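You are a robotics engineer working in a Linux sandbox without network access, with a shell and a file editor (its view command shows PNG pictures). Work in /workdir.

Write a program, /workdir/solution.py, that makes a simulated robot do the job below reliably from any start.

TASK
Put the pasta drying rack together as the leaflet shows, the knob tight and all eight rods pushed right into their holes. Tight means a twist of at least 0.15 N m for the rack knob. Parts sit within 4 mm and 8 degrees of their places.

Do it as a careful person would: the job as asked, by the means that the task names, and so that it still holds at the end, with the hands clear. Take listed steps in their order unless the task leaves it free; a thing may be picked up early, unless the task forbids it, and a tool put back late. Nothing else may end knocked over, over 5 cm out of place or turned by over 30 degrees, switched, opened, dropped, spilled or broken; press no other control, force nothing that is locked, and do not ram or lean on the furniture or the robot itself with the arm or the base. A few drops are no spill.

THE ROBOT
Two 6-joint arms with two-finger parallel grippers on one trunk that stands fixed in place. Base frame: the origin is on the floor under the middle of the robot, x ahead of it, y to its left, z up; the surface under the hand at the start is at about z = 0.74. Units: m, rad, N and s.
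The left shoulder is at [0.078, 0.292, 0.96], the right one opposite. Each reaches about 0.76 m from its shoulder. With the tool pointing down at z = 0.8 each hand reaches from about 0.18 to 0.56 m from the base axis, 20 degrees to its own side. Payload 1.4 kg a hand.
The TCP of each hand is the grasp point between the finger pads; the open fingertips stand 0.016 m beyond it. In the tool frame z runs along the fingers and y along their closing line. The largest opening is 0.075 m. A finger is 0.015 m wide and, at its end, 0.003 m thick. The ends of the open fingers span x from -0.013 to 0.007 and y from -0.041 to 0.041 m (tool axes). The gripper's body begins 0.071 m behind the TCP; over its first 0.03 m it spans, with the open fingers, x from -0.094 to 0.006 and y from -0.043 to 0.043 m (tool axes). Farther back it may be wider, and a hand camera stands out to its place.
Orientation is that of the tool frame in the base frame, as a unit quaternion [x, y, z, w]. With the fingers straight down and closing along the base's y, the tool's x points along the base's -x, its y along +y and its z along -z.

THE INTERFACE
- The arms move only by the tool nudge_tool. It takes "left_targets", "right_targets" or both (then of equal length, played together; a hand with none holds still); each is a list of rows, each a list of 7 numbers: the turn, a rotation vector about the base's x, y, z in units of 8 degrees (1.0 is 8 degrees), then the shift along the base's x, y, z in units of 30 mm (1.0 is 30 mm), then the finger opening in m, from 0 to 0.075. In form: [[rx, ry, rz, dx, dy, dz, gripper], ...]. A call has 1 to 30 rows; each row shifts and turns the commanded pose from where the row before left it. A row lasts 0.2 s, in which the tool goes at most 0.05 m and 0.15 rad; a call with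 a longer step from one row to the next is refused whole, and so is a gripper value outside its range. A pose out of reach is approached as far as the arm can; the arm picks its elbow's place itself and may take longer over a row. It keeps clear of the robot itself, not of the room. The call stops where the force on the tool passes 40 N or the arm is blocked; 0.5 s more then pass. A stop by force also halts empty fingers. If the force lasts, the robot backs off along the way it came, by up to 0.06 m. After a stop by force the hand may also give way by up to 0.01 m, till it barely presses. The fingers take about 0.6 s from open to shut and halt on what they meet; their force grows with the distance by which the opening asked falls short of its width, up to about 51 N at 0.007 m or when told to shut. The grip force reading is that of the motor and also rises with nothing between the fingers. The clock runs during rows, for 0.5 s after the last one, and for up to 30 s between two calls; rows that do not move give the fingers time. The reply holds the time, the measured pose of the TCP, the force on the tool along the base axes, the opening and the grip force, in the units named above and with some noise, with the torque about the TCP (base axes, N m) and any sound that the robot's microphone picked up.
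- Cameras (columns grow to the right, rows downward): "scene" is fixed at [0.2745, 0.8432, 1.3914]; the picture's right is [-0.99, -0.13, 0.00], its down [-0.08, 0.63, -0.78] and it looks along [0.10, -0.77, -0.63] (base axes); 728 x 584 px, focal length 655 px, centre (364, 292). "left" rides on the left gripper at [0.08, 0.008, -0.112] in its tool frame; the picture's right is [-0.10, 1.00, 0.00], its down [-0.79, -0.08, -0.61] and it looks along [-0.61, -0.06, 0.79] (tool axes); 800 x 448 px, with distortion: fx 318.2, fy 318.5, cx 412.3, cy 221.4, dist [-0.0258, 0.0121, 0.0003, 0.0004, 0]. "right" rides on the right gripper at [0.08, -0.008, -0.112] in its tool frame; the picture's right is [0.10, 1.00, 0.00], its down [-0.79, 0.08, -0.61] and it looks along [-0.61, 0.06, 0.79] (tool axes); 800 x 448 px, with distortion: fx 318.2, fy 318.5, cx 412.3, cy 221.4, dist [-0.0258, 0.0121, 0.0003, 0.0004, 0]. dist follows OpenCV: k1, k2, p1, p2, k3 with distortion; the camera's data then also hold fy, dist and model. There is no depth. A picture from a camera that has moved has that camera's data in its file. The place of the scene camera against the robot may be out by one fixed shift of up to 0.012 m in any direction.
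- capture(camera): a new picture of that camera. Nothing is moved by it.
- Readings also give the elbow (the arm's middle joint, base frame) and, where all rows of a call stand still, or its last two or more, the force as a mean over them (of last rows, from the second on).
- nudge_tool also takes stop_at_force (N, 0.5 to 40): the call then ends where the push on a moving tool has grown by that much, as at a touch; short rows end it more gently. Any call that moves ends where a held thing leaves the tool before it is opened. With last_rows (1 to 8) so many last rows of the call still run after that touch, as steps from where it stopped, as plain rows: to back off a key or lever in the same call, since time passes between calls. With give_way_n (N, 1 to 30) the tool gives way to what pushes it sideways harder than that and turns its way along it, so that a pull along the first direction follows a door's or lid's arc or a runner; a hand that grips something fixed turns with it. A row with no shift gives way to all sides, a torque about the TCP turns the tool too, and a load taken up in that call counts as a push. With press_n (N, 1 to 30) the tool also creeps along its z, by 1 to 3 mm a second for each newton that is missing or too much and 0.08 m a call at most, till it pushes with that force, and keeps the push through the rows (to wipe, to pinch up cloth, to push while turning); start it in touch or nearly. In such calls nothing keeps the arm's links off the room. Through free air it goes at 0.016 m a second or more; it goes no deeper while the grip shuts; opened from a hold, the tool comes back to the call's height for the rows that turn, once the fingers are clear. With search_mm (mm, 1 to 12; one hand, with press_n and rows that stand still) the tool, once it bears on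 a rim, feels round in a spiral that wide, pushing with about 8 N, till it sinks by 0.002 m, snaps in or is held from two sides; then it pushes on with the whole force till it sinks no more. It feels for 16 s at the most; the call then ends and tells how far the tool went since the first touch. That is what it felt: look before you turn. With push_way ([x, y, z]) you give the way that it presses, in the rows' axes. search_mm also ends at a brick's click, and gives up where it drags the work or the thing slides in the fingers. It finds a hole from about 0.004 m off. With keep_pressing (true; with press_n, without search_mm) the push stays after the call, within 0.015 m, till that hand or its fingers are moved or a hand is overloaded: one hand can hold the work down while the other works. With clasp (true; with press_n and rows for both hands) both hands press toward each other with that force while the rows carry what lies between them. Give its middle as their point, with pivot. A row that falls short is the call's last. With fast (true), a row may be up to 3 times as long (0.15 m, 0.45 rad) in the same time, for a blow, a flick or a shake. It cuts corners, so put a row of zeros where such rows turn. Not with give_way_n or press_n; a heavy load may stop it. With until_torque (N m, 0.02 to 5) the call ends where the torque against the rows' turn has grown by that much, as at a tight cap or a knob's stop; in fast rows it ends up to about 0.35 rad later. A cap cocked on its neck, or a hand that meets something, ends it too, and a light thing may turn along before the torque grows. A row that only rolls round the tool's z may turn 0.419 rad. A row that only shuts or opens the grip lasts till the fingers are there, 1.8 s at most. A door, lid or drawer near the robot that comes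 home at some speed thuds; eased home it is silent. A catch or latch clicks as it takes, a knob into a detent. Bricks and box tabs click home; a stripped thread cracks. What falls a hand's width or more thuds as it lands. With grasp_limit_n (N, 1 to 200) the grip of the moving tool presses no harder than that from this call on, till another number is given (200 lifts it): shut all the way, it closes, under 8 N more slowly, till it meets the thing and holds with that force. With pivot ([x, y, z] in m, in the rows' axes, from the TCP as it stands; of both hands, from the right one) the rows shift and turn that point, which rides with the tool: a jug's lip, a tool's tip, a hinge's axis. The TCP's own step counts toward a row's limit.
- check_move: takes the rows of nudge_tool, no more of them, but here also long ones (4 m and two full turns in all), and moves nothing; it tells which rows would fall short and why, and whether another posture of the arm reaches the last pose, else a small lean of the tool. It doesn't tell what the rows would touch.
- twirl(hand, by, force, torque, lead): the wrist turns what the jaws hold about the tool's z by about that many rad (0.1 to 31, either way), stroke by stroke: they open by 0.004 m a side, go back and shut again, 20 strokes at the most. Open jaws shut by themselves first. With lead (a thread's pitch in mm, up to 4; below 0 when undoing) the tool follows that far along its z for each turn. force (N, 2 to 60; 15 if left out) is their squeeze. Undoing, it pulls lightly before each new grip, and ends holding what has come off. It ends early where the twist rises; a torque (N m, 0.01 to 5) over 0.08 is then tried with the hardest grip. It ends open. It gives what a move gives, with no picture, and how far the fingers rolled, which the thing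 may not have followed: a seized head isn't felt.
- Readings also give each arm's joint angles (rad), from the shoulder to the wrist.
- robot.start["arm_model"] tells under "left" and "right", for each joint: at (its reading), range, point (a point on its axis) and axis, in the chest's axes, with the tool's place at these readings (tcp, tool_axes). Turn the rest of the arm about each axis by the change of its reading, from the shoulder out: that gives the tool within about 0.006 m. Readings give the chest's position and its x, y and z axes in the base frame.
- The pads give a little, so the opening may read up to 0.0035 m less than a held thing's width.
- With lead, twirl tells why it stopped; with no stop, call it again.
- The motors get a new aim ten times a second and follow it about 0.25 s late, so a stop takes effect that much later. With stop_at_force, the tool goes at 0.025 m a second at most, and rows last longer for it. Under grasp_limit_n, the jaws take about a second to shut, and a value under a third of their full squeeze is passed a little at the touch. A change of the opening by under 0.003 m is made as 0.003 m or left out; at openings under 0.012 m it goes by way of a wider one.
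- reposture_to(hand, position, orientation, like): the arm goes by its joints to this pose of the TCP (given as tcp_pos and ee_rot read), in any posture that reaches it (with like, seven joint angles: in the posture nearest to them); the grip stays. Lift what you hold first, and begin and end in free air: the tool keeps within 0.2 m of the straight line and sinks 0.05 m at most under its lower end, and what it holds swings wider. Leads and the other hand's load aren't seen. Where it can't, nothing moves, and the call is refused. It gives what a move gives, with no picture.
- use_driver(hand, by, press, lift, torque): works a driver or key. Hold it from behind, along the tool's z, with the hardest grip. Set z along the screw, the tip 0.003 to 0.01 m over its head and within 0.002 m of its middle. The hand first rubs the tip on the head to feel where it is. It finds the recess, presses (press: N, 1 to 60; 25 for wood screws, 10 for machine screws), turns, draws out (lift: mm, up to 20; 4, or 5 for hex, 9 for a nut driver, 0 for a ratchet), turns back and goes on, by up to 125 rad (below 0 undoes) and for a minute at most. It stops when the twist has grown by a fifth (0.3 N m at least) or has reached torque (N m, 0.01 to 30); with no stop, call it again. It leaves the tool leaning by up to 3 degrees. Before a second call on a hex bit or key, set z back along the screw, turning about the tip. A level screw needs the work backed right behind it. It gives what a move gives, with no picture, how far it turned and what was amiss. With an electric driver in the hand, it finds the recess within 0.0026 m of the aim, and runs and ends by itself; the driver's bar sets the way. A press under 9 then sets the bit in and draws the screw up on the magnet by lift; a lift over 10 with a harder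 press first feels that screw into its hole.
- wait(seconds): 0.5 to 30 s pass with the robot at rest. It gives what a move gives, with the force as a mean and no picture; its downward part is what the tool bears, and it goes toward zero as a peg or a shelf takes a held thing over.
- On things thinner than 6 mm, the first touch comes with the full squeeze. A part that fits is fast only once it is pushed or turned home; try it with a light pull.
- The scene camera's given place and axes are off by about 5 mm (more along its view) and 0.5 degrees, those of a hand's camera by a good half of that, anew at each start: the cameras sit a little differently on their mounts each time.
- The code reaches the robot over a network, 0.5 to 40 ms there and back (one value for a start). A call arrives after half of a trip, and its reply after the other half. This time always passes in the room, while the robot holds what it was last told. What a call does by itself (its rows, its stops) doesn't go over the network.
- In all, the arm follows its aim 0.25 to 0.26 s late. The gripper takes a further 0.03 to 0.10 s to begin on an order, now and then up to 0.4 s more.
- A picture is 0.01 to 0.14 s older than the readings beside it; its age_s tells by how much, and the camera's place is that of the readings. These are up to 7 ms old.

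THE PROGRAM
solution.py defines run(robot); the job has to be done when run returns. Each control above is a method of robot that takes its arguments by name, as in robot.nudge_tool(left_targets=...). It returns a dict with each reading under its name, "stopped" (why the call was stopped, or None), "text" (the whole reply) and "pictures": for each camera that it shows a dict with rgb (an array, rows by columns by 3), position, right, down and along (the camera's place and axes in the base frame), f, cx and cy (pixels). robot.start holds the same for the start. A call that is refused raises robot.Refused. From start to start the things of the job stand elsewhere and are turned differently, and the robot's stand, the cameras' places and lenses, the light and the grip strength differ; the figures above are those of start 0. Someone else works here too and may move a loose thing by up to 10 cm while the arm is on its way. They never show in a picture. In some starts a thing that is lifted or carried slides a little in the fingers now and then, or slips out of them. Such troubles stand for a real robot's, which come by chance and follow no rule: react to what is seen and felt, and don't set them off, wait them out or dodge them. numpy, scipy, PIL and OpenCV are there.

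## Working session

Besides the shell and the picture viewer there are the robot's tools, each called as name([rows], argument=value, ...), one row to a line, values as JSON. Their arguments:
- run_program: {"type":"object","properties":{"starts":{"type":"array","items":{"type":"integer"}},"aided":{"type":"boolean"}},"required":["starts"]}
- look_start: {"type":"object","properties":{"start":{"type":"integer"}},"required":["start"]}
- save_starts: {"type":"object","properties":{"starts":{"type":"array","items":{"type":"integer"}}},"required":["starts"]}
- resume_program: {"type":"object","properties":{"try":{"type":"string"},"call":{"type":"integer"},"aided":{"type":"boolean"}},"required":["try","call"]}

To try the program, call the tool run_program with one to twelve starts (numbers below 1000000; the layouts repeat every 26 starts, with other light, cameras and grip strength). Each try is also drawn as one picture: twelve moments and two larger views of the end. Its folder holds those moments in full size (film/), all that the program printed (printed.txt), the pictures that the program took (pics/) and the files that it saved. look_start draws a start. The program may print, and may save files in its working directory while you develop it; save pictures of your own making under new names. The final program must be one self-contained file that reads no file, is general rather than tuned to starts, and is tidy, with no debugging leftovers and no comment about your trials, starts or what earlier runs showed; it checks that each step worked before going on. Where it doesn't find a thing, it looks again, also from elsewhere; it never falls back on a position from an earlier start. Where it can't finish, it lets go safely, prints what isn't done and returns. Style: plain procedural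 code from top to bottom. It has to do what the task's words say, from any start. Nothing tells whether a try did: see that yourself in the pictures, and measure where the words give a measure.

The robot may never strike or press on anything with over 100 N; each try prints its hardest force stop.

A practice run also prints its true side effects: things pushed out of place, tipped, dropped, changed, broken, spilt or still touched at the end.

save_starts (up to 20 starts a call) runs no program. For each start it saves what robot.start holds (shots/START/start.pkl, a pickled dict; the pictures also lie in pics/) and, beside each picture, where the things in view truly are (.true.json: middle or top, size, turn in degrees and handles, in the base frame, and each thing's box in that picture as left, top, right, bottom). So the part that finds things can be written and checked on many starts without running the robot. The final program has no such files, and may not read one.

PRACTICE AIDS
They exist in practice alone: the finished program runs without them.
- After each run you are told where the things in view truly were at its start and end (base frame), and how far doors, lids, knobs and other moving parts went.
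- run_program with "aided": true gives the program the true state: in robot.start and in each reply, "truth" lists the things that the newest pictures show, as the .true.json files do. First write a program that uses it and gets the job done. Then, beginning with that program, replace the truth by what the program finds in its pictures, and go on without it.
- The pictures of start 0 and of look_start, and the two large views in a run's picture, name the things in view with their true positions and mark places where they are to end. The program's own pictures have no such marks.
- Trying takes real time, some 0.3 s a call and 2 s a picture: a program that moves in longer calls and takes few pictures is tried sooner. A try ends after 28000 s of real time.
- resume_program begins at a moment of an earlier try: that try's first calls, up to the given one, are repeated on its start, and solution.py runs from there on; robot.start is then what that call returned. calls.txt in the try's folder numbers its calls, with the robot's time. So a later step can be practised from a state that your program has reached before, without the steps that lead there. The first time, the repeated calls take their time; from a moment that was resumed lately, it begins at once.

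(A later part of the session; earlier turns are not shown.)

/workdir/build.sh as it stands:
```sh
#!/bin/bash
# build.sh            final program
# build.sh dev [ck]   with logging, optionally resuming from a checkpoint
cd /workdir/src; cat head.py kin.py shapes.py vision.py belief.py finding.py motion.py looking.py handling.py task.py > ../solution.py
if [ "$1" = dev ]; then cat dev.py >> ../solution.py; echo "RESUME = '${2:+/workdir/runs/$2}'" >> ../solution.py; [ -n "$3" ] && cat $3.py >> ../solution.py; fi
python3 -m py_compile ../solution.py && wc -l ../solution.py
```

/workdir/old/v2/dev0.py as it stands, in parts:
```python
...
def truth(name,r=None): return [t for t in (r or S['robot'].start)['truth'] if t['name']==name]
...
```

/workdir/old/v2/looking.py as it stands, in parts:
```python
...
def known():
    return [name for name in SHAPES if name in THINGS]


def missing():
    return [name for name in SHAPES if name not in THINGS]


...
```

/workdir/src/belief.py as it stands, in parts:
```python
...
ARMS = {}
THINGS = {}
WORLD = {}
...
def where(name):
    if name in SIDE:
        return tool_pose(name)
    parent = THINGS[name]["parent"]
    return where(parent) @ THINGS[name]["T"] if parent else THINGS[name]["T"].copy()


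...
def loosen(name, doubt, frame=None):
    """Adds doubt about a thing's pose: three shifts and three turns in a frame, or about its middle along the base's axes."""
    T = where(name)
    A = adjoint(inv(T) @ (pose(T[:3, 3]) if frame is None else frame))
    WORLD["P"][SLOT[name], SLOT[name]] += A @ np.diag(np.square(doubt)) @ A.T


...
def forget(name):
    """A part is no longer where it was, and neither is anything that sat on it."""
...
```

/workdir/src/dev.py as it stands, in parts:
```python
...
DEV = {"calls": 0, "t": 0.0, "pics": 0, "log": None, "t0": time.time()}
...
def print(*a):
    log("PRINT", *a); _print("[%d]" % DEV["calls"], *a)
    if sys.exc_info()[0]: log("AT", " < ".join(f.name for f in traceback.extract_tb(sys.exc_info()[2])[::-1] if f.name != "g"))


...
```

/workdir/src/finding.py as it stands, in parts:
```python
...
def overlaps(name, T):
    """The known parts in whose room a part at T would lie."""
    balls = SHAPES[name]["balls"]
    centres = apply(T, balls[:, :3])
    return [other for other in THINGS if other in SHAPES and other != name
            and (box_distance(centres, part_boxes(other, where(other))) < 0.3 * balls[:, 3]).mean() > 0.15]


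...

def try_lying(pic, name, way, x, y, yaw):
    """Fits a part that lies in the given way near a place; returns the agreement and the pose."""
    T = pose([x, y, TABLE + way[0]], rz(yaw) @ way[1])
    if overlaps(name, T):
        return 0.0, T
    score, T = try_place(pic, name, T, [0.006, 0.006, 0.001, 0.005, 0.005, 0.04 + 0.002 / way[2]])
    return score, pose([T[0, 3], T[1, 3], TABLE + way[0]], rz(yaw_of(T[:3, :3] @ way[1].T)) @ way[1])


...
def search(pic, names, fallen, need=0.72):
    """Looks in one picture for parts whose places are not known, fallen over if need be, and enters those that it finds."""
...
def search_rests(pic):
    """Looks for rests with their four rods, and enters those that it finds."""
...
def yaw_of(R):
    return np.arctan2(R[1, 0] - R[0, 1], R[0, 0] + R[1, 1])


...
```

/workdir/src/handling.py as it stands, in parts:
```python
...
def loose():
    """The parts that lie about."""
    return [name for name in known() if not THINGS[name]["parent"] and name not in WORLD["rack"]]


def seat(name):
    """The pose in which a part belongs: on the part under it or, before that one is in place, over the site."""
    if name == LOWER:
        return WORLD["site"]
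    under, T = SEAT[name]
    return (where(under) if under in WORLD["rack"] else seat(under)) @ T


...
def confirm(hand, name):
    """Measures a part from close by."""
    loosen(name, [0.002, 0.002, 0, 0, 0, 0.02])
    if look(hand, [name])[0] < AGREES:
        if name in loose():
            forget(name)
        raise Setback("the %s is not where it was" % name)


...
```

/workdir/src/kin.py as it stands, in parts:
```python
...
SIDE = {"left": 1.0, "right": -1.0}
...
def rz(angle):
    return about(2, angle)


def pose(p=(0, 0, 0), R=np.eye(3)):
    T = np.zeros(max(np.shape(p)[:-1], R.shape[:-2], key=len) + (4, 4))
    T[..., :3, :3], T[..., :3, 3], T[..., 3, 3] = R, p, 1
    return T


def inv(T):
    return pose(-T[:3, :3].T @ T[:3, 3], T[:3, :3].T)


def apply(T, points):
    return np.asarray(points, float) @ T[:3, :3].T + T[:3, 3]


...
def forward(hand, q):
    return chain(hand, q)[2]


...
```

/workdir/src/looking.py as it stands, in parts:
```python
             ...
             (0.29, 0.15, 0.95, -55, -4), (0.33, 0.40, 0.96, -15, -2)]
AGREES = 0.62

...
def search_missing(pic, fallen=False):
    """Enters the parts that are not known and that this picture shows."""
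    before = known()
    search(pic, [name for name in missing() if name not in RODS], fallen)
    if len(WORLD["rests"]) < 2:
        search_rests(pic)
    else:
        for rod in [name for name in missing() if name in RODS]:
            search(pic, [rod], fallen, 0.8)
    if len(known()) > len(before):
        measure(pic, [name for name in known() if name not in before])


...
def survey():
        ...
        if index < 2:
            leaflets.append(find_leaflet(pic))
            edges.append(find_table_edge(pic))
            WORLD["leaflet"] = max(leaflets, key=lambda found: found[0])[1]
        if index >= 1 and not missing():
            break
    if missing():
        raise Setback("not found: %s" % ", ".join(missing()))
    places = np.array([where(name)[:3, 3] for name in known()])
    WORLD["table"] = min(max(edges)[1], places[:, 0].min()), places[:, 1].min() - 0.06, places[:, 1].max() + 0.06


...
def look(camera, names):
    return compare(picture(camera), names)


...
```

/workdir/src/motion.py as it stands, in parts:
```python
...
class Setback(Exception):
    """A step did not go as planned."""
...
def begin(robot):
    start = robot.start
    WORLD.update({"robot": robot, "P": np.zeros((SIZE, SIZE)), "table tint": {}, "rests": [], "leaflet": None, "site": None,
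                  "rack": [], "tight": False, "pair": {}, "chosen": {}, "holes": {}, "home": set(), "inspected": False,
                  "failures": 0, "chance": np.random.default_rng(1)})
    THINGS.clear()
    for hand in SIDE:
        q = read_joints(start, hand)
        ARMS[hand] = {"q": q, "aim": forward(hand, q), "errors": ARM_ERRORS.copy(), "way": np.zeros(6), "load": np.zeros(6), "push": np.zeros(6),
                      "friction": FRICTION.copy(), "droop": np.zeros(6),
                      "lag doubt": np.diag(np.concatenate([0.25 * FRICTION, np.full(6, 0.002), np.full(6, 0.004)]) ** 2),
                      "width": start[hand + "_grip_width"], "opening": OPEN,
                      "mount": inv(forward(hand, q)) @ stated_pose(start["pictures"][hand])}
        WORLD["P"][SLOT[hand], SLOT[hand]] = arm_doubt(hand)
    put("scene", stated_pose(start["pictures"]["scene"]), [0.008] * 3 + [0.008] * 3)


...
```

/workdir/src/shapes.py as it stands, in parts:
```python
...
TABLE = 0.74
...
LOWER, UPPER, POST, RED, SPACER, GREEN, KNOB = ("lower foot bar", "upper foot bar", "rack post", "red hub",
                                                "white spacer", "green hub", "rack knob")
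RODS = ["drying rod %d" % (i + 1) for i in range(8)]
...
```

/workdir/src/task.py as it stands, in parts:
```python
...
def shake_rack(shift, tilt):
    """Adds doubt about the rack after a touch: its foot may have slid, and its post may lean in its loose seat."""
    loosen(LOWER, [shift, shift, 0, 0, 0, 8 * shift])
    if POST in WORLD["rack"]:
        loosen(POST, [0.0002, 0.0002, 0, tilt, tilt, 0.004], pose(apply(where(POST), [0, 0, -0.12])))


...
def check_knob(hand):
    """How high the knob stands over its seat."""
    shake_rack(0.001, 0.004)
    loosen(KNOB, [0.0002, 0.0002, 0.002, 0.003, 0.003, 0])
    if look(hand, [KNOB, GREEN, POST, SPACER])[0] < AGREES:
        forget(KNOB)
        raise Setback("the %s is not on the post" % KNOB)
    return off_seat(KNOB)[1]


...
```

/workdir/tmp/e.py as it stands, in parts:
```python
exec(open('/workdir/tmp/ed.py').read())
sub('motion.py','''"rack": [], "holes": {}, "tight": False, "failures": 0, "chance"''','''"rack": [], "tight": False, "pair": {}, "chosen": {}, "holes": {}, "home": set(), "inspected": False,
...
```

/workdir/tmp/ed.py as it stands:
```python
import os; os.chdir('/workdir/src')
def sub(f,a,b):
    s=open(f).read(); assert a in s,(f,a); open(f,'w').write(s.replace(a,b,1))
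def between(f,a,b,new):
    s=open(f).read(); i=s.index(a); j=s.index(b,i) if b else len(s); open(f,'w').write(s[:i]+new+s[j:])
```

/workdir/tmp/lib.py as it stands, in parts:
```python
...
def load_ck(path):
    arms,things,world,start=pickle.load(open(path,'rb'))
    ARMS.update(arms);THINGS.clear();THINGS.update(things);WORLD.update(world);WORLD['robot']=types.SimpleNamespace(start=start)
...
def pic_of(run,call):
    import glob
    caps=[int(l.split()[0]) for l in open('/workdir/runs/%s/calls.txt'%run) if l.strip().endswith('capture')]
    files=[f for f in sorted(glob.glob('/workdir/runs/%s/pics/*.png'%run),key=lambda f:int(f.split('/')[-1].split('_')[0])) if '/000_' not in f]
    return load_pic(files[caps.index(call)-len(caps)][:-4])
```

```bash
cd /workdir; python3 - <<'E'
exec(open('/workdir/tmp/ed.py').read())
sub('finding.py','''def try_lying(pic, name, way, x, y, yaw):
    """Fits a part that lies in the given way near a place; returns the agreement and the pose."""
    T = pose([x, y, TABLE + way[0]], rz(yaw) @ way[1])
    if overlaps(name, T):
        return 0.0, T
''','''def misleading(name, T):
    """Whether a place shows a part's colour anyway: the floor beyond the table's edge or, for the knob, a rest."""
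    on_rest = any((np.abs(apply(inv(rest), T[:3, 3]))[:2] < [0.07, 0.1]).all() for rest in WORLD["rests"])
    return T[0, 3] < WORLD["table"][0] - 0.01 or name == KNOB and on_rest


def try_lying(pic, name, way, x, y, yaw):
    """Fits a part that lies in the given way near a place; returns the agreement and the pose."""
    T = pose([x, y, TABLE + way[0]], rz(yaw) @ way[1])
    if overlaps(name, T) or misleading(name, T):
        return 0.0, T
''')
sub('motion.py','''"leaflet": None, "site": None,''','''"leaflet": None, "table": (0, -1, 1), "site": None,''')
sub('looking.py','''    search(pic, [name for name in missing() if name not in RODS], fallen)
    if len(WORLD["rests"]) < 2:
        search_rests(pic)
    else:
        for rod in [name for name in missing() if name in RODS]:
            search(pic, [rod], fallen, 0.8)
''','''    if len(WORLD["rests"]) < 2:
        search_rests(pic)
    search(pic, [name for name in missing() if name not in RODS], fallen)
    for rod in [name for name in missing() if name in RODS and len(WORLD["rests"]) == 2]:
        search(pic, [rod], fallen, 0.8)
''')
sub('looking.py','AGREES = 0.62','AGREES, ABSENT = 0.62, 0.35')
sub('handling.py','''    if look(hand, [name])[0] < AGREES:
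        if name in loose():
            forget(name)
''','''    score = look(hand, [name])[0]
    if score < AGREES:
        if name in loose() or score < ABSENT and name in RODS + [KNOB]:
            forget(name)
''')
sub('task.py','''    """How high the knob stands over its seat."""
    shake_rack(0.001, 0.004)
    loosen(KNOB, [0.0002, 0.0002, 0.002, 0.003, 0.003, 0])
    if look(hand, [KNOB, GREEN, POST, SPACER])[0] < AGREES:
        forget(KNOB)
        raise Setback("the %s is not on the post" % KNOB)
''','''    """How high the knob stands over its seat."""
    shake_rack(0.001, 0.004)
    loosen(KNOB, [0.0002, 0.0002, 0.002, 0.003, 0.003, 0])
    if look(hand, [KNOB, GREEN, POST, SPACER])[0] < ABSENT:
        raise Setback("the %s is not on the post" % KNOB)
''')
E
cat > tmp/fp1.py <<'E'
exec(open('/workdir/tmp/lib.py').read())
for c in (377,396,401,415,423):
    load_ck('/workdir/runs/039_start0/ck/%03d_m.pkl'%c); pic=pic_of('039_start0',c)
    print(c,WORLD['table'],[r[:2,3] for r in WORLD['rests']])
    THINGS.pop(KNOB,None); search(pic,[KNOB],True); print('  ',where(KNOB)[:3,3] if KNOB in THINGS else None)
E
OMP_NUM_THREADS=1 python3 tmp/fp1.py; ./build.sh dev 035_start0/ck/296.pkl
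```

```text
377 (np.float64(0.21000000000000005), np.float64(-0.3207651891508735), np.float64(0.4945749788618718)) [array([ 0.415, -0.212]), array([0.46 , 0.423])]
   None
396 (np.float64(0.21000000000000005), np.float64(-0.3207651891508735), np.float64(0.4945749788618718)) [array([ 0.415, -0.212]), array([0.46 , 0.423])]
   None
401 (np.float64(0.21000000000000005), np.float64(-0.3207651891508735), np.float64(0.4945749788618718)) [array([ 0.415, -0.212]), array([0.46 , 0.423])]
   None
415 (np.float64(0.21000000000000005), np.float64(-0.3207651891508735), np.float64(0.4945749788618718)) [array([ 0.415, -0.212]), array([0.46 , 0.423])]
   None
423 (np.float64(0.21000000000000005), np.float64(-0.3207651891508735), np.float64(0.4945749788618718)) [array([ 0.415, -0.212]), array([0.46 , 0.423])]
   None
2662 ../solution.py
```

```bash
cd /workdir; python3 - <<'E'
exec(open('/workdir/tmp/ed.py').read())
sub('looking.py','''    places = np.array([where(name)[:3, 3] for name in known()])
''','''    for rest, rods in zip(WORLD["rests"], (RODS[:4], RODS[4:])):
        rest[:2, 3] = np.mean([where(rod)[:2, 3] for rod in rods], 0)
    places = np.array([where(name)[:3, 3] for name in known()])
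''')
E
cat > src/x2.py <<'E'

_resume = resume
def resume(robot, path):
    _resume(robot, path)
    for rest, rods in zip(WORLD["rests"], (RODS[:4], RODS[4:])):
        rest[:2, 3] = np.mean([where(rod)[:2, 3] for rod in rods], 0)
DEV["fails"] = 2
E
./build.sh dev 035_start0/ck/296.pkl x2
```

```text
2671 ../solution.py
```

resume_program(try="035_start0", call=296, aided=true)

```text
start 0: the program ran to its end; ended at 965 s after 398 calls; force stops 0; side effects: none; picture: runs/040_start0/film.png
truly, at the start (base frame, m): lower foot bar middle [0.451, 0.032, 0.754], turned -89.0 degrees; upper foot bar middle [0.254, -0.001, 0.754], turned 103.0 degrees; rack post middle [0.493, 0.236, 0.753], turned -76.0 degrees; red hub middle [0.571, 0.059, 0.752], turned -180.0 degrees; white spacer middle [0.557, -0.266, 0.757], turned 160.0 degrees; green hub middle [0.369, 0.117, 0.752], turned 152.0 degrees; drying rod middle [0.384, 0.4, 0.759], turned -77.0 degrees; drying rod middle [0.425, 0.41, 0.759], turned -77.0 degrees; drying rod middle [0.466, 0.42, 0.759], turned -77.0 degrees; drying rod middle [0.507, 0.429, 0.759], turned -77.0 degrees; drying rod middle [0.336, -0.217, 0.759], turned -86.0 degrees; drying rod middle [0.378, -0.214, 0.759], turned -86.0 degrees; drying rod middle [0.421, -0.211, 0.759], turned -86.0 degrees; drying rod middle [0.463, -0.209, 0.759], turned -86.0 degrees; rack knob middle [0.573, -0.055, 0.756], turned -94.0 degrees; rod rest middle [0.4, -0.213, 0.75], turned -86.0 degrees
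truly, at the end (base frame, m): lower foot bar middle [0.211, -0.094, 0.754], turned -101.0 degrees; upper foot bar middle [0.211, -0.094, 0.754], turned -12.0 degrees; rack post middle [0.21, -0.094, 0.876], turned 169.0 degrees; red hub middle [0.21, -0.094, 0.93], turned 78.0 degrees; white spacer middle [0.21, -0.093, 0.959], turned 168.0 degrees; green hub middle [0.21, -0.093, 0.988], turned 33.0 degrees; drying rod middle [0.384, 0.4, 0.759], turned -77.0 degrees; drying rod middle [0.425, 0.41, 0.759], turned -77.0 degrees; drying rod middle [0.466, 0.42, 0.759], turned -77.0 degrees; drying rod middle [0.507, 0.429, 0.759], turned -77.0 degrees; drying rod middle [0.336, -0.259, 0.759], turned -77.0 degrees; drying rod middle [0.377, -0.249, 0.759], turned -77.0 degrees; drying rod middle [0.418, -0.239, 0.759], turned -77.0 degrees; drying rod middle [0.459, -0.229, 0.759], turned -77.0 degrees; rack knob middle [0.21, -0.094, 1.016], turned 28.0 degrees; rod rest middle [0.397, -0.243, 0.75], turned -77.0 degrees
[488] Setback: the rack knob does not come tight
[685] Setback: the rack knob does not come tight
[687] Setback: a move was stopped: an arm fell short
```

```bash
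cd /workdir; grep -v "grip right" runs/040_start0/log.txt | cut -c1-220 | sed -n '20,150p'
```

```text
[315 373s|38]   seated ('KN', np.True_, [0.3, 6.4, 0.2])
[315 373s|38] JOIN_RACK KN
[315 373s|38] STEP
[316 373s|40]   see scene LO 0.96/0.5 UP 0.94/0.5 PO 0.80/0.3 RE 0.96/0.2 SP 0.83/0.2 GR 0.95/0.2 KN 0.98/0.4 r1 0.90/0.0 r3 0.92/0.0 r4 0.93/0.0 r5 0.92/0.0 r6 0.88/0.0 r7 0.92/0.0 r8 0.93/0.0 | 
[316 373s|40] TIGHTEN
[317 377s|44] TAKE_HOLD left LO [-80.   0.   4.] [  0. 135.   0.]
[319 380s|48]   see left LO 0.98/1.2 PO 0.84/1.4 UP 0.97/1.2 r4 0.85/0.4 | 
[322 385s|54]   grip left 39.6
[324 389s|67]   see right KN 0.82/1.0 GR 0.81/0.8 SP 0.80/0.8 RE 0.98/0.9 | 
[328 398s|92]   move right miss [-0.1  0.5 -0.3] F[-1.9, -3.3, -2.0] M0.07 w30.1 | 
[331 408s|118]   move right miss [ 1.3 -0.1  0.1] F[-1.9, -4.9, -0.9] M0.06 w29.9 | 
[334 418s|144]   move right miss [ 1.6 -0.3  0.3] F[-1.2, -3.6, 0.4] M0.03 w30.1 | 
[337 428s|171]   move right miss [ 1.4 -0.7 -0.1] F[-0.5, -2.5, 0.2] M0.06 w30.1 | 
[340 438s|200]   move right miss [ 1.5  0.2 -0.7] F[-1.5, -2.5, -0.9] M0.02 w29.9 | 
[342 442s|212]   see right KN 0.89/2.1 GR 0.87/1.1 SP 0.77/1.1 RE 0.98/1.2 r6 0.89/0.7 r5 0.88/0.8 | 
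[342 442s|212]   check_knob 4.7
[344 449s|230]   move right miss [ 1.9 -0.7  2.2] F[-0.9, -4.4, -1.7] M0.08 w29.9 | 
[347 458s|257]   move right miss [ 0.9 -1.   0.2] F[-1.2, -3.0, -1.4] M0.06 w29.9 | 
[350 469s|282]   move right miss [ 1.7 -1.1  0.9] F[-0.9, -3.8, -1.0] M0.06 w29.9 | 
[353 479s|308]   move right miss [ 0.8 -0.8 -0.2] F[-0.4, -3.6, -2.4] M0.05 w29.9 | 
[356 489s|332]   move right miss [ 0.5 -0.9  0.5] F[-1.0, -2.5, 0.1] M0.06 w29.9 | 
[358 493s|343]   see right KN 0.92/1.7 GR 0.88/0.6 SP 0.76/0.6 RE 0.98/0.7 r6 0.85/0.9 r5 0.81/1.0 | 
[358 493s|343]   check_knob 3.3
[360 499s|359]   move right miss [ 2.  -1.6  2.7] F[-1.8, -5.1, -0.6] M0.09 w30.1 | 
[363 510s|385]   move right miss [ 0.8 -0.9 -0.1] F[-1.1, -3.9, -1.0] M0.04 w29.9 | 
[366 520s|411]   move right miss [-0.6 -0.4  1.4] F[-0.9, -2.6, -1.1] M0.05 w30.1 | 
[369 530s|430]   move right miss [ 0.2 -0.7  1.6] F[-1.1, -2.2, -0.9] M0.03 w30.1 | 
[372 540s|453]   move right miss [0.5 0.3 0.8] F[-2.4, -6.3, -0.8] M0.08 w29.9 | 
[374 544s|460]   see right KN 0.89/2.2 GR 0.88/1.5 SP 0.78/1.5 RE 0.98/1.5 r6 0.73/0.8 | 
[374 544s|460]   check_knob 1.9
[376 550s|476]   move right miss [1.6 0.  2.3] F[-0.2, -3.1, -0.2] M0.11 w29.9 | 
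[379 560s|496]   move right miss [ 0.4 -0.3  0.9] F[-1.1, -3.1, 0.0] M0.07 w29.9 | 
[382 570s|517]   move right miss [-0.2  0.1  0.8] F[-1.5, -3.7, -2.2] M0.05 w30.1 | 
[385 580s|542]   move right miss [-0.9 -0.2  1. ] F[-2.1, -3.3, -0.4] M0.07 w30.1 | 
[388 590s|565]   move right miss [-0.3 -0.3  0.9] F[-1.0, -1.7, 0.0] M0.01 w29.9 | 
[390 594s|574]   see right KN 0.85/2.3 GR 0.88/1.1 SP 0.80/1.1 RE 0.95/1.1 r7 0.82/1.0 r6 0.91/1.0 | 
[390 594s|574]   check_knob 0.1
[392 602s|592]   move right miss [0.2 1.7 2.2] F[-0.8, -3.6, -0.3] M0.25 w30.1 | 
[395 609s|606] STOPPED nudge_tool stopped in row 3 (right hand): the torque grew by the amount asked; the commanded pose is now the measured one
[395 609s|606] TEXT nudge_tool stopped in row 3 (right hand): the torque grew by the amount asked; the commanded pose is now the measured one
[395 609s|606]   move right miss [-4.5 -1.2  0.3] F[-3.0, -1.2, -3.0] M-0.03 w29.9 | 
[397 611s|610]   see right KN 0.77/3.3 GR 0.88/3.3 SP 0.79/3.3 RE 0.90/3.2 r7 0.85/0.5 r6 0.87/0.6 | 
[397 611s|610]   check_knob 0.2
[399 614s|618] STOPPED nudge_tool stopped in row 4 (right hand): the torque grew by the amount asked; the commanded pose is now the measured one
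[399 614s|618] TEXT nudge_tool stopped in row 4 (right hand): the torque grew by the amount asked; the commanded pose is now the measured one
[399 614s|618]   move right miss [-3.   0.9 -2. ] F[-3.2, -1.5, -0.7] M-0.11 w29.4 | 
[401 615s|622]   see right KN 0.81/4.4 GR 0.85/4.5 SP 0.79/4.5 RE 0.92/4.5 r7 0.87/0.6 r6 0.88/0.6 | 
[401 615s|622]   check_knob 0.3
[403 618s|629] STOPPED nudge_tool stopped in row 4 (right hand): the torque grew by the amount asked; the commanded pose is now the measured one
[403 618s|629] TEXT nudge_tool stopped in row 4 (right hand): the torque grew by the amount asked; the commanded pose is now the measured one
[403 618s|629]   move right miss [-1.5  0.8 -1.6] F[-4.6, -0.6, -2.7] M0.03 w29.2 | 
[405 620s|634]   see right KN 0.78/3.7 GR 0.87/3.6 SP 0.79/3.6 RE 0.92/3.6 r7 0.87/0.6 r6 0.88/0.6 | 
[405 620s|634]   check_knob -0.0
[407 623s|640] STOPPED nudge_tool stopped in row 4 (right hand): the torque grew by the amount asked; the commanded pose is now the measured one
[407 623s|640] TEXT nudge_tool stopped in row 4 (right hand): the torque grew by the amount asked; the commanded pose is now the measured one
[407 623s|640]   move right miss [-3.7  0.7 -0.8] F[-2.4, -0.8, -2.1] M0.01 w29.2 | 
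[409 625s|645]   see right KN 0.81/3.4 GR 0.78/3.4 SP 0.81/3.4 RE 0.88/3.4 r7 0.87/0.5 r6 0.90/0.5 | 
[409 625s|645]   check_knob 0.5
[411 627s|652] STOPPED nudge_tool stopped in row 3 (right hand): the torque grew by the amount asked; the commanded pose is now the measured one
[411 627s|652] TEXT nudge_tool stopped in row 3 (right hand): the torque grew by the amount asked; the commanded pose is now the measured one
[411 627s|652]   move right miss [-0.5  2.6 -2.6] F[-2.4, -0.3, 0.4] M-0.02 w29.4 | 
[413 629s|658]   see right KN 0.83/2.6 GR 0.76/2.6 SP 0.79/2.6 RE 0.88/2.6 r7 0.90/0.4 r6 0.88/0.4 | 
[413 629s|658]   check_knob -0.0
[415 631s|664] STOPPED nudge_tool stopped in row 3 (right hand): the torque grew by the amount asked; the commanded pose is now the measured one
[415 631s|664] TEXT nudge_tool stopped in row 3 (right hand): the torque grew by the amount asked; the commanded pose is now the measured one
[415 631s|664]   move right miss [-2.6 -0.1 -0.8] F[-3.9, -0.8, -2.2] M-0.04 w29.7 | 
[417 633s|669]   see right KN 0.84/4.4 GR 0.82/4.4 SP 0.80/4.3 RE 0.90/4.3 r7 0.88/0.5 r6 0.90/0.5 | 
[417 633s|669]   check_knob 0.3
[419 641s|701]   move right miss [-0.4 -1.9 -1.9] F[-1.0, -4.6, -2.4] M0.26 w29.4 | 
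[422 648s|715] STOPPED nudge_tool stopped in row 3 (right hand): the torque grew by the amount asked; the commanded pose is now the measured one
[422 648s|715] TEXT nudge_tool stopped in row 3 (right hand): the torque grew by the amount asked; the commanded pose is now the measured one
[422 648s|715]   move right miss [-5.9 -1.6  0.2] F[-2.5, -0.4, -1.9] M0.06 w29.9 | 
[424 649s|720]   see right KN 0.81/7.1 GR 0.82/7.1 SP 0.78/7.1 RE 0.92/7.2 r7 0.87/0.9 r6 0.89/1.1 | 
[424 649s|720]   check_knob 0.3
[426 652s|725] STOPPED nudge_tool stopped in row 3 (right hand): the torque grew by the amount asked; the commanded pose is now the measured one
[426 652s|725] TEXT nudge_tool stopped in row 3 (right hand): the torque grew by the amount asked; the commanded pose is now the measured one
[426 652s|725]   move right miss [-1.3  3.3 -2.1] F[-2.7, -0.1, -0.4] M0.04 w29.2 | 
[428 653s|729]   see right KN 0.79/6.6 GR 0.81/6.6 SP 0.81/6.7 RE 0.91/6.9 r7 0.89/0.9 r6 0.90/1.0 | 
[428 653s|729]   check_knob -0.0
[430 656s|735] STOPPED nudge_tool stopped in row 3 (right hand): the torque grew by the amount asked; the commanded pose is now the measured one
[430 656s|735] TEXT nudge_tool stopped in row 3 (right hand): the torque grew by the amount asked; the commanded pose is now the measured one
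[430 656s|735]   move right miss [-1.4  3.8 -1.4] F[-3.1, -0.7, -1.1] M0.01 w29.2 | 
[432 658s|738]   see right KN 0.73/6.8 GR 0.88/6.6 SP 0.81/6.5 RE 0.90/6.4 r7 0.88/0.5 r6 0.89/0.5 | 
[432 658s|739]   check_knob 0.1
[434 660s|745] STOPPED nudge_tool stopped in row 3 (right hand): the torque grew by the amount asked; the commanded pose is now the measured one
[434 660s|745] TEXT nudge_tool stopped in row 3 (right hand): the torque grew by the amount asked; the commanded pose is now the measured one
[434 660s|745]   move right miss [ 0.2  3.9 -1.5] F[-2.1, -0.5, -1.2] M-0.01 w29.2 | 
[436 662s|749]   see right KN 0.80/4.8 GR 0.86/4.7 SP 0.82/4.7 RE 0.84/4.7 r7 0.89/0.4 r6 0.88/0.5 | 
[436 662s|749]   check_knob -0.2
[438 664s|754] STOPPED nudge_tool stopped in row 3 (right hand): the torque grew by the amount asked; the commanded pose is now the measured one
[438 664s|754] TEXT nudge_tool stopped in row 3 (right hand): the torque grew by the amount asked; the commanded pose is now the measured one
[438 664s|754]   move right miss [-0.7  1.3 -1.4] F[-1.9, -0.7, -2.4] M0.04 w29.7 | 
[440 666s|759]   see right KN 0.79/3.3 GR 0.84/3.2 SP 0.83/3.2 RE 0.82/3.2 r8 0.87/0.3 r7 0.82/0.4 | 
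[440 666s|759]   check_knob -0.4
[442 668s|765] STOPPED nudge_tool stopped in row 3 (right hand): the torque grew by the amount asked; the commanded pose is now the measured one
[442 668s|765] TEXT nudge_tool stopped in row 3 (right hand): the torque grew by the amount asked; the commanded pose is now the measured one
[442 668s|765]   move right miss [-1.8  1.1 -1.3] F[-2.3, -0.5, -1.1] M0.04 w29.7 | 
[444 670s|769]   see right KN 0.79/3.5 GR 0.84/3.4 SP 0.81/3.4 RE 0.78/3.4 r8 0.87/0.4 r7 0.87/0.4 | 
[444 670s|769]   check_knob -0.1
[446 672s|775] STOPPED nudge_tool stopped in row 3 (right hand): the torque grew by the amount asked; the commanded pose is now the measured one
[446 672s|775] TEXT nudge_tool stopped in row 3 (right hand): the torque grew by the amount asked; the commanded pose is now the measured one
[446 672s|775]   move right miss [-1.   1.4 -1.6] F[0.6, 0.2, -0.7] M0.04 w29.4 | 
[448 674s|780]   see right KN 0.79/3.6 GR 0.85/3.6 SP 0.79/3.6 RE 0.74/3.6 r8 0.90/0.4 r7 0.88/0.4 | 
[448 674s|780]   check_knob 0.2
[450 677s|788] STOPPED nudge_tool stopped in row 3 (right hand): the torque grew by the amount asked; the commanded pose is now the measured one
[450 677s|788] TEXT nudge_tool stopped in row 3 (right hand): the torque grew by the amount asked; the commanded pose is now the measured one
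[450 677s|788]   move right miss [-1.3  1.3 -1.8] F[-2.1, -0.5, -2.3] M0.02 w29.4 | 
[452 678s|793]   see right KN 0.79/3.0 GR 0.82/3.0 SP 0.80/3.0 RE 0.65/3.0 r8 0.86/0.4 r7 0.88/0.4 | 
[452 678s|793]   check_knob -0.1
[454 681s|800] STOPPED nudge_tool stopped in row 3 (right hand): the torque grew by the amount asked; the commanded pose is now the measured one
[454 681s|800] TEXT nudge_tool stopped in row 3 (right hand): the torque grew by the amount asked; the commanded pose is now the measured one
[454 681s|800]   move right miss [-1.   1.1 -1.6] F[-1.6, -0.4, -0.3] M0.06 w29.4 | 
[456 682s|805]   see right KN 0.82/3.2 GR 0.83/3.2 SP 0.82/3.2 RE 0.64/3.2 r8 0.89/0.5 r7 0.88/0.5 | 
[456 682s|805]   check_knob 0.1
[458 684s|813] STOPPED nudge_tool stopped in row 3 (right hand): the torque grew by the amount asked; the commanded pose is now the measured one
[458 684s|813] TEXT nudge_tool stopped in row 3 (right hand): the torque grew by the amount asked; the commanded pose is now the measured one
[458 684s|813]   move right miss [-2.3  1.2 -1.9] F[-5.2, -1.5, -0.4] M0.01 w29.2 | 
[460 686s|817]   see right KN 0.77/3.1 GR 0.85/3.1 SP 0.81/3.1 RE 0.83/3.1 r8 0.89/0.3 r7 0.81/0.4 | 
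[460 686s|817]   check_knob -0.1
[462 692s|839] STOPPED nudge_tool stopped in row 11 (right hand): the torque grew by the amount asked; the commanded pose is now the measured one
[462 692s|839] TEXT nudge_tool stopped in row 11 (right hand): the torque grew by the amount asked; the commanded pose is now the measured one
[462 692s|839]   move right miss [-5.  -0.9 -1.9] F[0.4, 0.1, -1.4] M0.03 w29.4 | 
[464 694s|852]   see right KN 0.69/3.1 GR 0.85/3.2 SP 0.79/3.2 RE 0.72/3.2 r8 0.81/0.5 r7 0.88/0.5 | 
[464 694s|852]   check_knob -0.1
[466 697s|861] STOPPED nudge_tool stopped in row 3 (right hand): the torque grew by the amount asked; the commanded pose is now the measured one
[466 697s|861] TEXT nudge_tool stopped in row 3 (right hand): the torque grew by the amount asked; the commanded pose is now the measured one
[466 697s|861]   move right miss [-4.1  0.5 -1.5] F[-1.8, -0.2, -2.3] M0.03 w29.7 | 
[468 698s|867]   see right KN 0.78/4.5 GR 0.83/4.5 SP 0.80/4.5 RE 0.98/4.5 r8 0.88/0.2 r7 0.87/0.2 | 
[468 698s|867]   check_knob -0.6
[470 701s|874] STOPPED nudge_tool stopped in row 3 (right hand): the torque grew by the amount asked; the commanded pose is now the measured one
[470 701s|874] TEXT nudge_tool stopped in row 3 (right hand): the torque grew by the amount asked; the commanded pose is now the measured one
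```

```bash
cd /workdir; cat > tmp/k1.py <<'E'
exec(open('/workdir/tmp/lib.py').read())
import glob,os
for f in sorted(glob.glob('/workdir/runs/040_start0/ck/*_m.pkl'))[8:45]:
    load_ck(f)
    print(os.path.basename(f),*[(forward(h,ARMS[h]['q'])[:3,3]*1e3).round(1) for h in SIDE], 'aimL',(ARMS['left']['aim'][:3,3]*1e3).round(1),'LO',(where(LOWER)[:3,3]*1e3).round(1),np.degrees(yaw_of(where(LOWER)[:3,:3])).round(1),'KN',(where(KNOB)[:3,3]*1e3).round(1))
E
OMP_NUM_THREADS=1 python3 tmp/k1.py; sed -n '388,404p' runs/040_start0/calls.txt | cut -c1-200; python3 - <<'E'
import json
for l in open('/workdir/runs/040_start0/truth.jsonl'):
    c,t=json.loads(l)
    if 320<c<440:
        t=t['things'] if isinstance(t,dict) else t
        print(c,[(x['name'][:6],x['centre'],x['yaw'],{k:v for k,v in x.items() if k not in('name','centre','yaw','size','box','handles')}) for x in t if x['name'] in('rack knob','red hub')])
E
```

```text
314_m.pkl [ 363.1   74.4 1079. ] [ 371.2  -31.  1074. ] aimL [ 362.9   71.8 1084.2] LO [404.8  -5.3 754.2] -45.4 KN [ 405.4   -6.1 1022.7]
315_m.pkl [ 363.1   74.4 1079. ] [ 371.2  -31.  1074. ] aimL [ 362.9   71.8 1084.2] LO [404.1  -5.5 754.2] -45.5 KN [ 405.1   -6.  1021.9]
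316_m.pkl [ 363.1   74.4 1079. ] [ 371.2  -31.  1074. ] aimL [ 362.9   71.8 1084.2] LO [404.4  -5.5 754.2] -45.4 KN [ 404.8   -6.1 1022.1]
319_m.pkl [320.5  79.9 784.2] [ 291.4 -430.2  997.7] aimL [318.7  81.  781.4] LO [404.5  -6.  754.2] -45.2 KN [ 404.6   -6.1 1021.7]
324_m.pkl [348.5  50.7 746.9] [ 396.6  -50.7 1061.7] aimL [348.9  49.3 745.1] LO [404.6  -7.  754.2] -45.1 KN [ 404.4   -7.2 1021.7]
342_m.pkl [348.9  50.  746.8] [ 394.    -7.8 1027.2] aimL [348.9  49.3 745.1] LO [404.   -7.5 754.2] -45.0 KN [ 404.5   -6.8 1022.2]
358_m.pkl [349.4  49.6 746.8] [ 394.    -7.8 1026.7] aimL [348.9  49.3 745.1] LO [404.7  -8.3 754.2] -45.9 KN [ 405.4   -7.3 1020.5]
374_m.pkl [349.6  49.  746.9] [ 393.7   -8.  1024.3] aimL [348.9  49.3 745.1] LO [404.8  -8.7 754.2] -46.0 KN [ 405.5   -7.6 1019.1]
390_m.pkl [349.6  48.6 746.7] [ 394.1   -9.  1022.7] aimL [348.9  49.3 745.1] LO [404.5  -9.8 754.2] -46.0 KN [ 405.4   -8.9 1017.6]
397_m.pkl [348.8  47.6 746.7] [ 397.4   -8.8 1018.3] aimL [348.9  49.3 745.1] LO [404.9 -10.1 754.2] -46.0 KN [ 405.3   -9.9 1015.9]
401_m.pkl [347.4  46.5 746.7] [ 394.9  -10.6 1018.8] aimL [348.9  49.3 745.1] LO [402.5 -11.7 754.2] -46.5 KN [ 402.9  -12.  1015.9]
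405_m.pkl [346.1  45.2 746.8] [ 391.9  -13.3 1019.3] aimL [348.9  49.3 745.1] LO [399.8 -14.2 754.2] -46.5 KN [ 399.9  -14.9 1016. ]
409_m.pkl [344.5  43.7 746.8] [ 389.9  -15.8 1018.3] aimL [348.9  49.3 745.1] LO [397.5 -16.6 754.2] -47.6 KN [ 397.7  -17.6 1015.7]
413_m.pkl [343.7  42.9 746.8] [ 386.5  -18.5 1018.9] aimL [348.9  49.3 745.1] LO [395.4 -18.6 754.2] -48.8 KN [ 395.2  -19.8 1016.2]
417_m.pkl [341.9  41.4 746.8] [ 386.4  -18.9 1017.9] aimL [348.9  49.3 745.1] LO [393.7 -20.6 754.2] -49.4 KN [ 393.5  -21.7 1015.7]
424_m.pkl [338.7  38.8 746.8] [ 381.6  -22.5 1018.2] aimL [348.9  49.3 745.1] LO [390.6 -22.9 754.2] -50.3 KN [ 390.   -24.4 1016. ]
428_m.pkl [335.4  36.3 746.7] [ 377.6  -26.5 1018. ] aimL [348.9  49.3 745.1] LO [386.  -27.4 754.2] -52.5 KN [ 385.2  -29.4 1016.1]
432_m.pkl [333.   34.2 746.9] [ 372.8  -31.9 1018. ] aimL [348.9  49.3 745.1] LO [381.2 -32.4 754.2] -54.5 KN [ 381.3  -34.7 1015.7]
436_m.pkl [330.7  32.6 746.8] [ 368.2  -37.1 1017.9] aimL [348.9  49.3 745.1] LO [377.1 -36.3 754.2] -55.6 KN [ 376.8  -39.7 1015.9]
440_m.pkl [329.2  31.5 746.9] [ 364.1  -38.6 1017.5] aimL [348.9  49.3 745.1] LO [373.5 -38.7 754.2] -57.0 KN [ 372.4  -41.5 1015.5]
444_m.pkl [327.7  30.9 746.9] [ 361.8  -39.7 1018. ] aimL [348.9  49.3 745.1] LO [371.1 -40.4 754.2] -58.4 KN [ 369.7  -43.1 1015.4]
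448_m.pkl [325.9  29.6 746.9] [ 357.4  -41.5 1017.3] aimL [348.9  49.3 745.1] LO [368.4 -42.3 754.2] -59.4 KN [ 366.7  -45.  1015.7]
452_m.pkl [324.6  28.9 746.8] [ 355.3  -43.4 1017.2] aimL [348.9  49.3 745.1] LO [365.7 -44.1 754.2] -60.2 KN [ 363.9  -47.1 1016. ]
456_m.pkl [323.   27.9 746.9] [ 352.3  -44.4 1017.4] aimL [348.9  49.3 745.1] LO [363.5 -46.1 754.2] -61.1 KN [ 361.5  -49.  1015.6]
460_m.pkl [321.9  27.2 747. ] [ 350.1  -45.4 1017.1] aimL [348.9  49.3 745.1] LO [360.7 -47.6 754.2] -61.7 KN [ 358.6  -50.3 1015.9]
464_m.pkl [320.4  26.2 747. ] [ 345.5  -49.3 1017.3] aimL [348.9  49.3 745.1] LO [358.5 -49.4 754.2] -62.5 KN [ 356.5  -52.3 1015.7]
468_m.pkl [318.1  25.2 747. ] [ 343.7  -49.3 1017.1] aimL [348.9  49.3 745.1] LO [355.8 -50.9 754.2] -63.0 KN [ 353.6  -53.8 1015.6]
472_m.pkl [316.4  24.4 747.1] [ 340.5  -50.5 1016.9] aimL [348.9  49.3 745.1] LO [352.2 -53.  754.2] -64.3 KN [ 349.8  -56.2 1015.1]
476_m.pkl [314.8  23.8 747. ] [ 337.8  -52.4 1017.6] aimL [348.9  49.3 745.1] LO [349.4 -54.5 754.2] -65.1 KN [ 346.5  -57.8 1015.5]
480_m.pkl [313.5  22.9 747.2] [ 332.6  -54.  1017.7] aimL [348.9  49.3 745.1] LO [346.5 -55.5 754.2] -65.9 KN [ 343.5  -58.2 1015.8]
484_m.pkl [312.3  22.4 747.2] [ 329.5  -54.1 1017.4] aimL [348.9  49.3 745.1] LO [343.5 -56.9 754.2] -66.5 KN [ 340.9  -59.3 1015.7]
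488_m.pkl [309.8  21.6 747.2] [ 329.   -55.9 1017.1] aimL [348.9  49.3 745.1] LO [341.3 -57.9 754.1] -66.3 KN [ 338.6  -60.3 1015.7]
493_m.pkl [261.6  30.  782. ] [ 327.   -93.8 1055.2] aimL [262.1  32.3 783.4] LO [337.8 -60.2 754.1] -67.7 KN [ 334.7  -63.  1015.6]
494_m.pkl [261.6  30.  782. ] [ 327.   -93.8 1055.2] aimL [262.1  32.3 783.4] LO [317.4 -72.9 754.1] -62.9 KN [ 315.   -75.6 1015.6]
495_m.pkl [261.6  30.  782. ] [ 327.   -93.8 1055.2] aimL [262.1  32.3 783.4] LO [317.8 -72.6 754.1] -62.5 KN [ 317.4  -73.9 1015.8]
498_m.pkl [263.7  36.  795. ] [ 284.  -422.5  997.5] aimL [266.1  35.  798.5] LO [317.7 -72.9 754.1] -62.7 KN [ 317.5  -73.8 1015.8]
503_m.pkl [279.3   6.  750.6] [ 306.2 -114.3 1060.1] aimL [279.7   5.6 748.3] LO [317.3 -74.1 754.1] -62.9 KN [ 317.3  -74.5 1015.8]
388 589.9 s nudge_tool
389 594.0 s nudge_tool
390 594.1 s capture
391 595.4 s nudge_tool
392 601.9 s nudge_tool
393 606.3 s nudge_tool
394 607.7 s nudge_tool
395 609.2 s nudge_tool
396 610.8 s nudge_tool
397 610.8 s capture
398 612.5 s nudge_tool
399 613.7 s nudge_tool
400 615.4 s nudge_tool
401 615.4 s capture
402 617.2 s nudge_tool
403 618.4 s nudge_tool
404 619.9 s nudge_tool
324 [('red hu', [0.397, -0.011, 0.93], 135.0, {'tilt': 0, 'foot_top_z': [0.918, 0.942]}), ('rack k', [0.397, -0.011, 1.022], -80.0, {'tilt': 0, 'foot_top_z': [1.006, 1.038]})]
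342 [('red hu', [0.397, -0.012, 0.93], 134.0, {'tilt': 0, 'foot_top_z': [0.918, 0.942]}), ('rack k', [0.398, -0.012, 1.02], 121.0, {'tilt': 0, 'foot_top_z': [1.004, 1.036]})]
358 [('red hu', [0.397, -0.012, 0.93], 134.0, {'tilt': 0, 'foot_top_z': [0.918, 0.942]}), ('rack k', [0.398, -0.012, 1.019], -39.0, {'tilt': 0, 'foot_top_z': [1.003, 1.035]})]
374 [('red hu', [0.397, -0.013, 0.93], 134.0, {'tilt': 0, 'foot_top_z': [0.918, 0.942]}), ('rack k', [0.398, -0.013, 1.018], 161.0, {'tilt': 0, 'foot_top_z': [1.002, 1.034]})]
390 [('red hu', [0.398, -0.014, 0.93], 134.0, {'tilt': 0, 'foot_top_z': [0.918, 0.942]}), ('rack k', [0.397, -0.014, 1.016], 2.0, {'tilt': 0, 'foot_top_z': [1.0, 1.032]})]
397 [('red hu', [0.395, -0.016, 0.93], 133.0, {'tilt': 0, 'foot_top_z': [0.918, 0.942]}), ('rack k', [0.395, -0.016, 1.016], -108.0, {'tilt': 0, 'foot_top_z': [1.0, 1.032]})]
401 [('red hu', [0.392, -0.019, 0.93], 133.0, {'tilt': 0, 'foot_top_z': [0.918, 0.942]}), ('rack k', [0.392, -0.019, 1.016], -114.0, {'tilt': 0, 'foot_top_z': [1.0, 1.032]})]
405 [('red hu', [0.389, -0.022, 0.93], 131.0, {'tilt': 0, 'foot_top_z': [0.918, 0.942]}), ('rack k', [0.39, -0.022, 1.016], -119.0, {'tilt': 0, 'foot_top_z': [1.0, 1.032]})]
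409 [('red hu', [0.387, -0.024, 0.93], 130.0, {'tilt': 0, 'foot_top_z': [0.918, 0.942]}), ('rack k', [0.387, -0.024, 1.016], -121.0, {'tilt': 0, 'foot_top_z': [1.0, 1.032]})]
413 [('red hu', [0.385, -0.025, 0.93], 129.0, {'tilt': 0, 'foot_top_z': [0.918, 0.942]}), ('rack k', [0.385, -0.025, 1.016], -125.0, {'tilt': 0, 'foot_top_z': [1.0, 1.032]})]
417 [('red hu', [0.382, -0.028, 0.93], 128.0, {'tilt': 0, 'foot_top_z': [0.918, 0.942]}), ('rack k', [0.382, -0.028, 1.016], -129.0, {'tilt': 0, 'foot_top_z': [1.0, 1.032]})]
424 [('red hu', [0.376, -0.033, 0.93], 125.0, {'tilt': 0, 'foot_top_z': [0.918, 0.942]}), ('rack k', [0.376, -0.033, 1.016], 127.0, {'tilt': 0, 'foot_top_z': [1.0, 1.032]})]
428 [('red hu', [0.371, -0.037, 0.93], 123.0, {'tilt': 0, 'foot_top_z': [0.918, 0.942]}), ('rack k', [0.372, -0.037, 1.016], 125.0, {'tilt': 0, 'foot_top_z': [1.0, 1.032]})]
432 [('red hu', [0.366, -0.041, 0.93], 121.0, {'tilt': 0, 'foot_top_z': [0.918, 0.942]}), ('rack k', [0.367, -0.042, 1.016], 124.0, {'tilt': 0, 'foot_top_z': [1.0, 1.032]})]
436 [('red hu', [0.362, -0.042, 0.93], 120.0, {'tilt': 0, 'foot_top_z': [0.918, 0.942]}), ('rack k', [0.362, -0.042, 1.016], 122.0, {'tilt': 0, 'foot_top_z': [1.0, 1.032]})]
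```

```bash
cd /workdir; grep -l "torque grew" runs/*/log.txt runs/*/printed.txt 2>/dev/null; ls runs | tr '\n' ' '
```

```text
runs/040_start0/log.txt
003_start0 004_start0 005_start0 006_start0 007_start0 008_start0 009_start0 010_start0 011_start0 012_start0 013_start0 014_start0 015_start0 016_start0 017_start0 018_start0 019_start0 020_start0 021_start0 022_start0 023_start0 024_start0 025_start0 026_start0 027_start0 028_start0 029_start0 030_start0 031_start0 032_start0 033_start0 034_start15 034_start7 035_start0 035_start1 035_start2 035_start3 036_start3 037_start3 038_start3 039_start0 040_start0 
```

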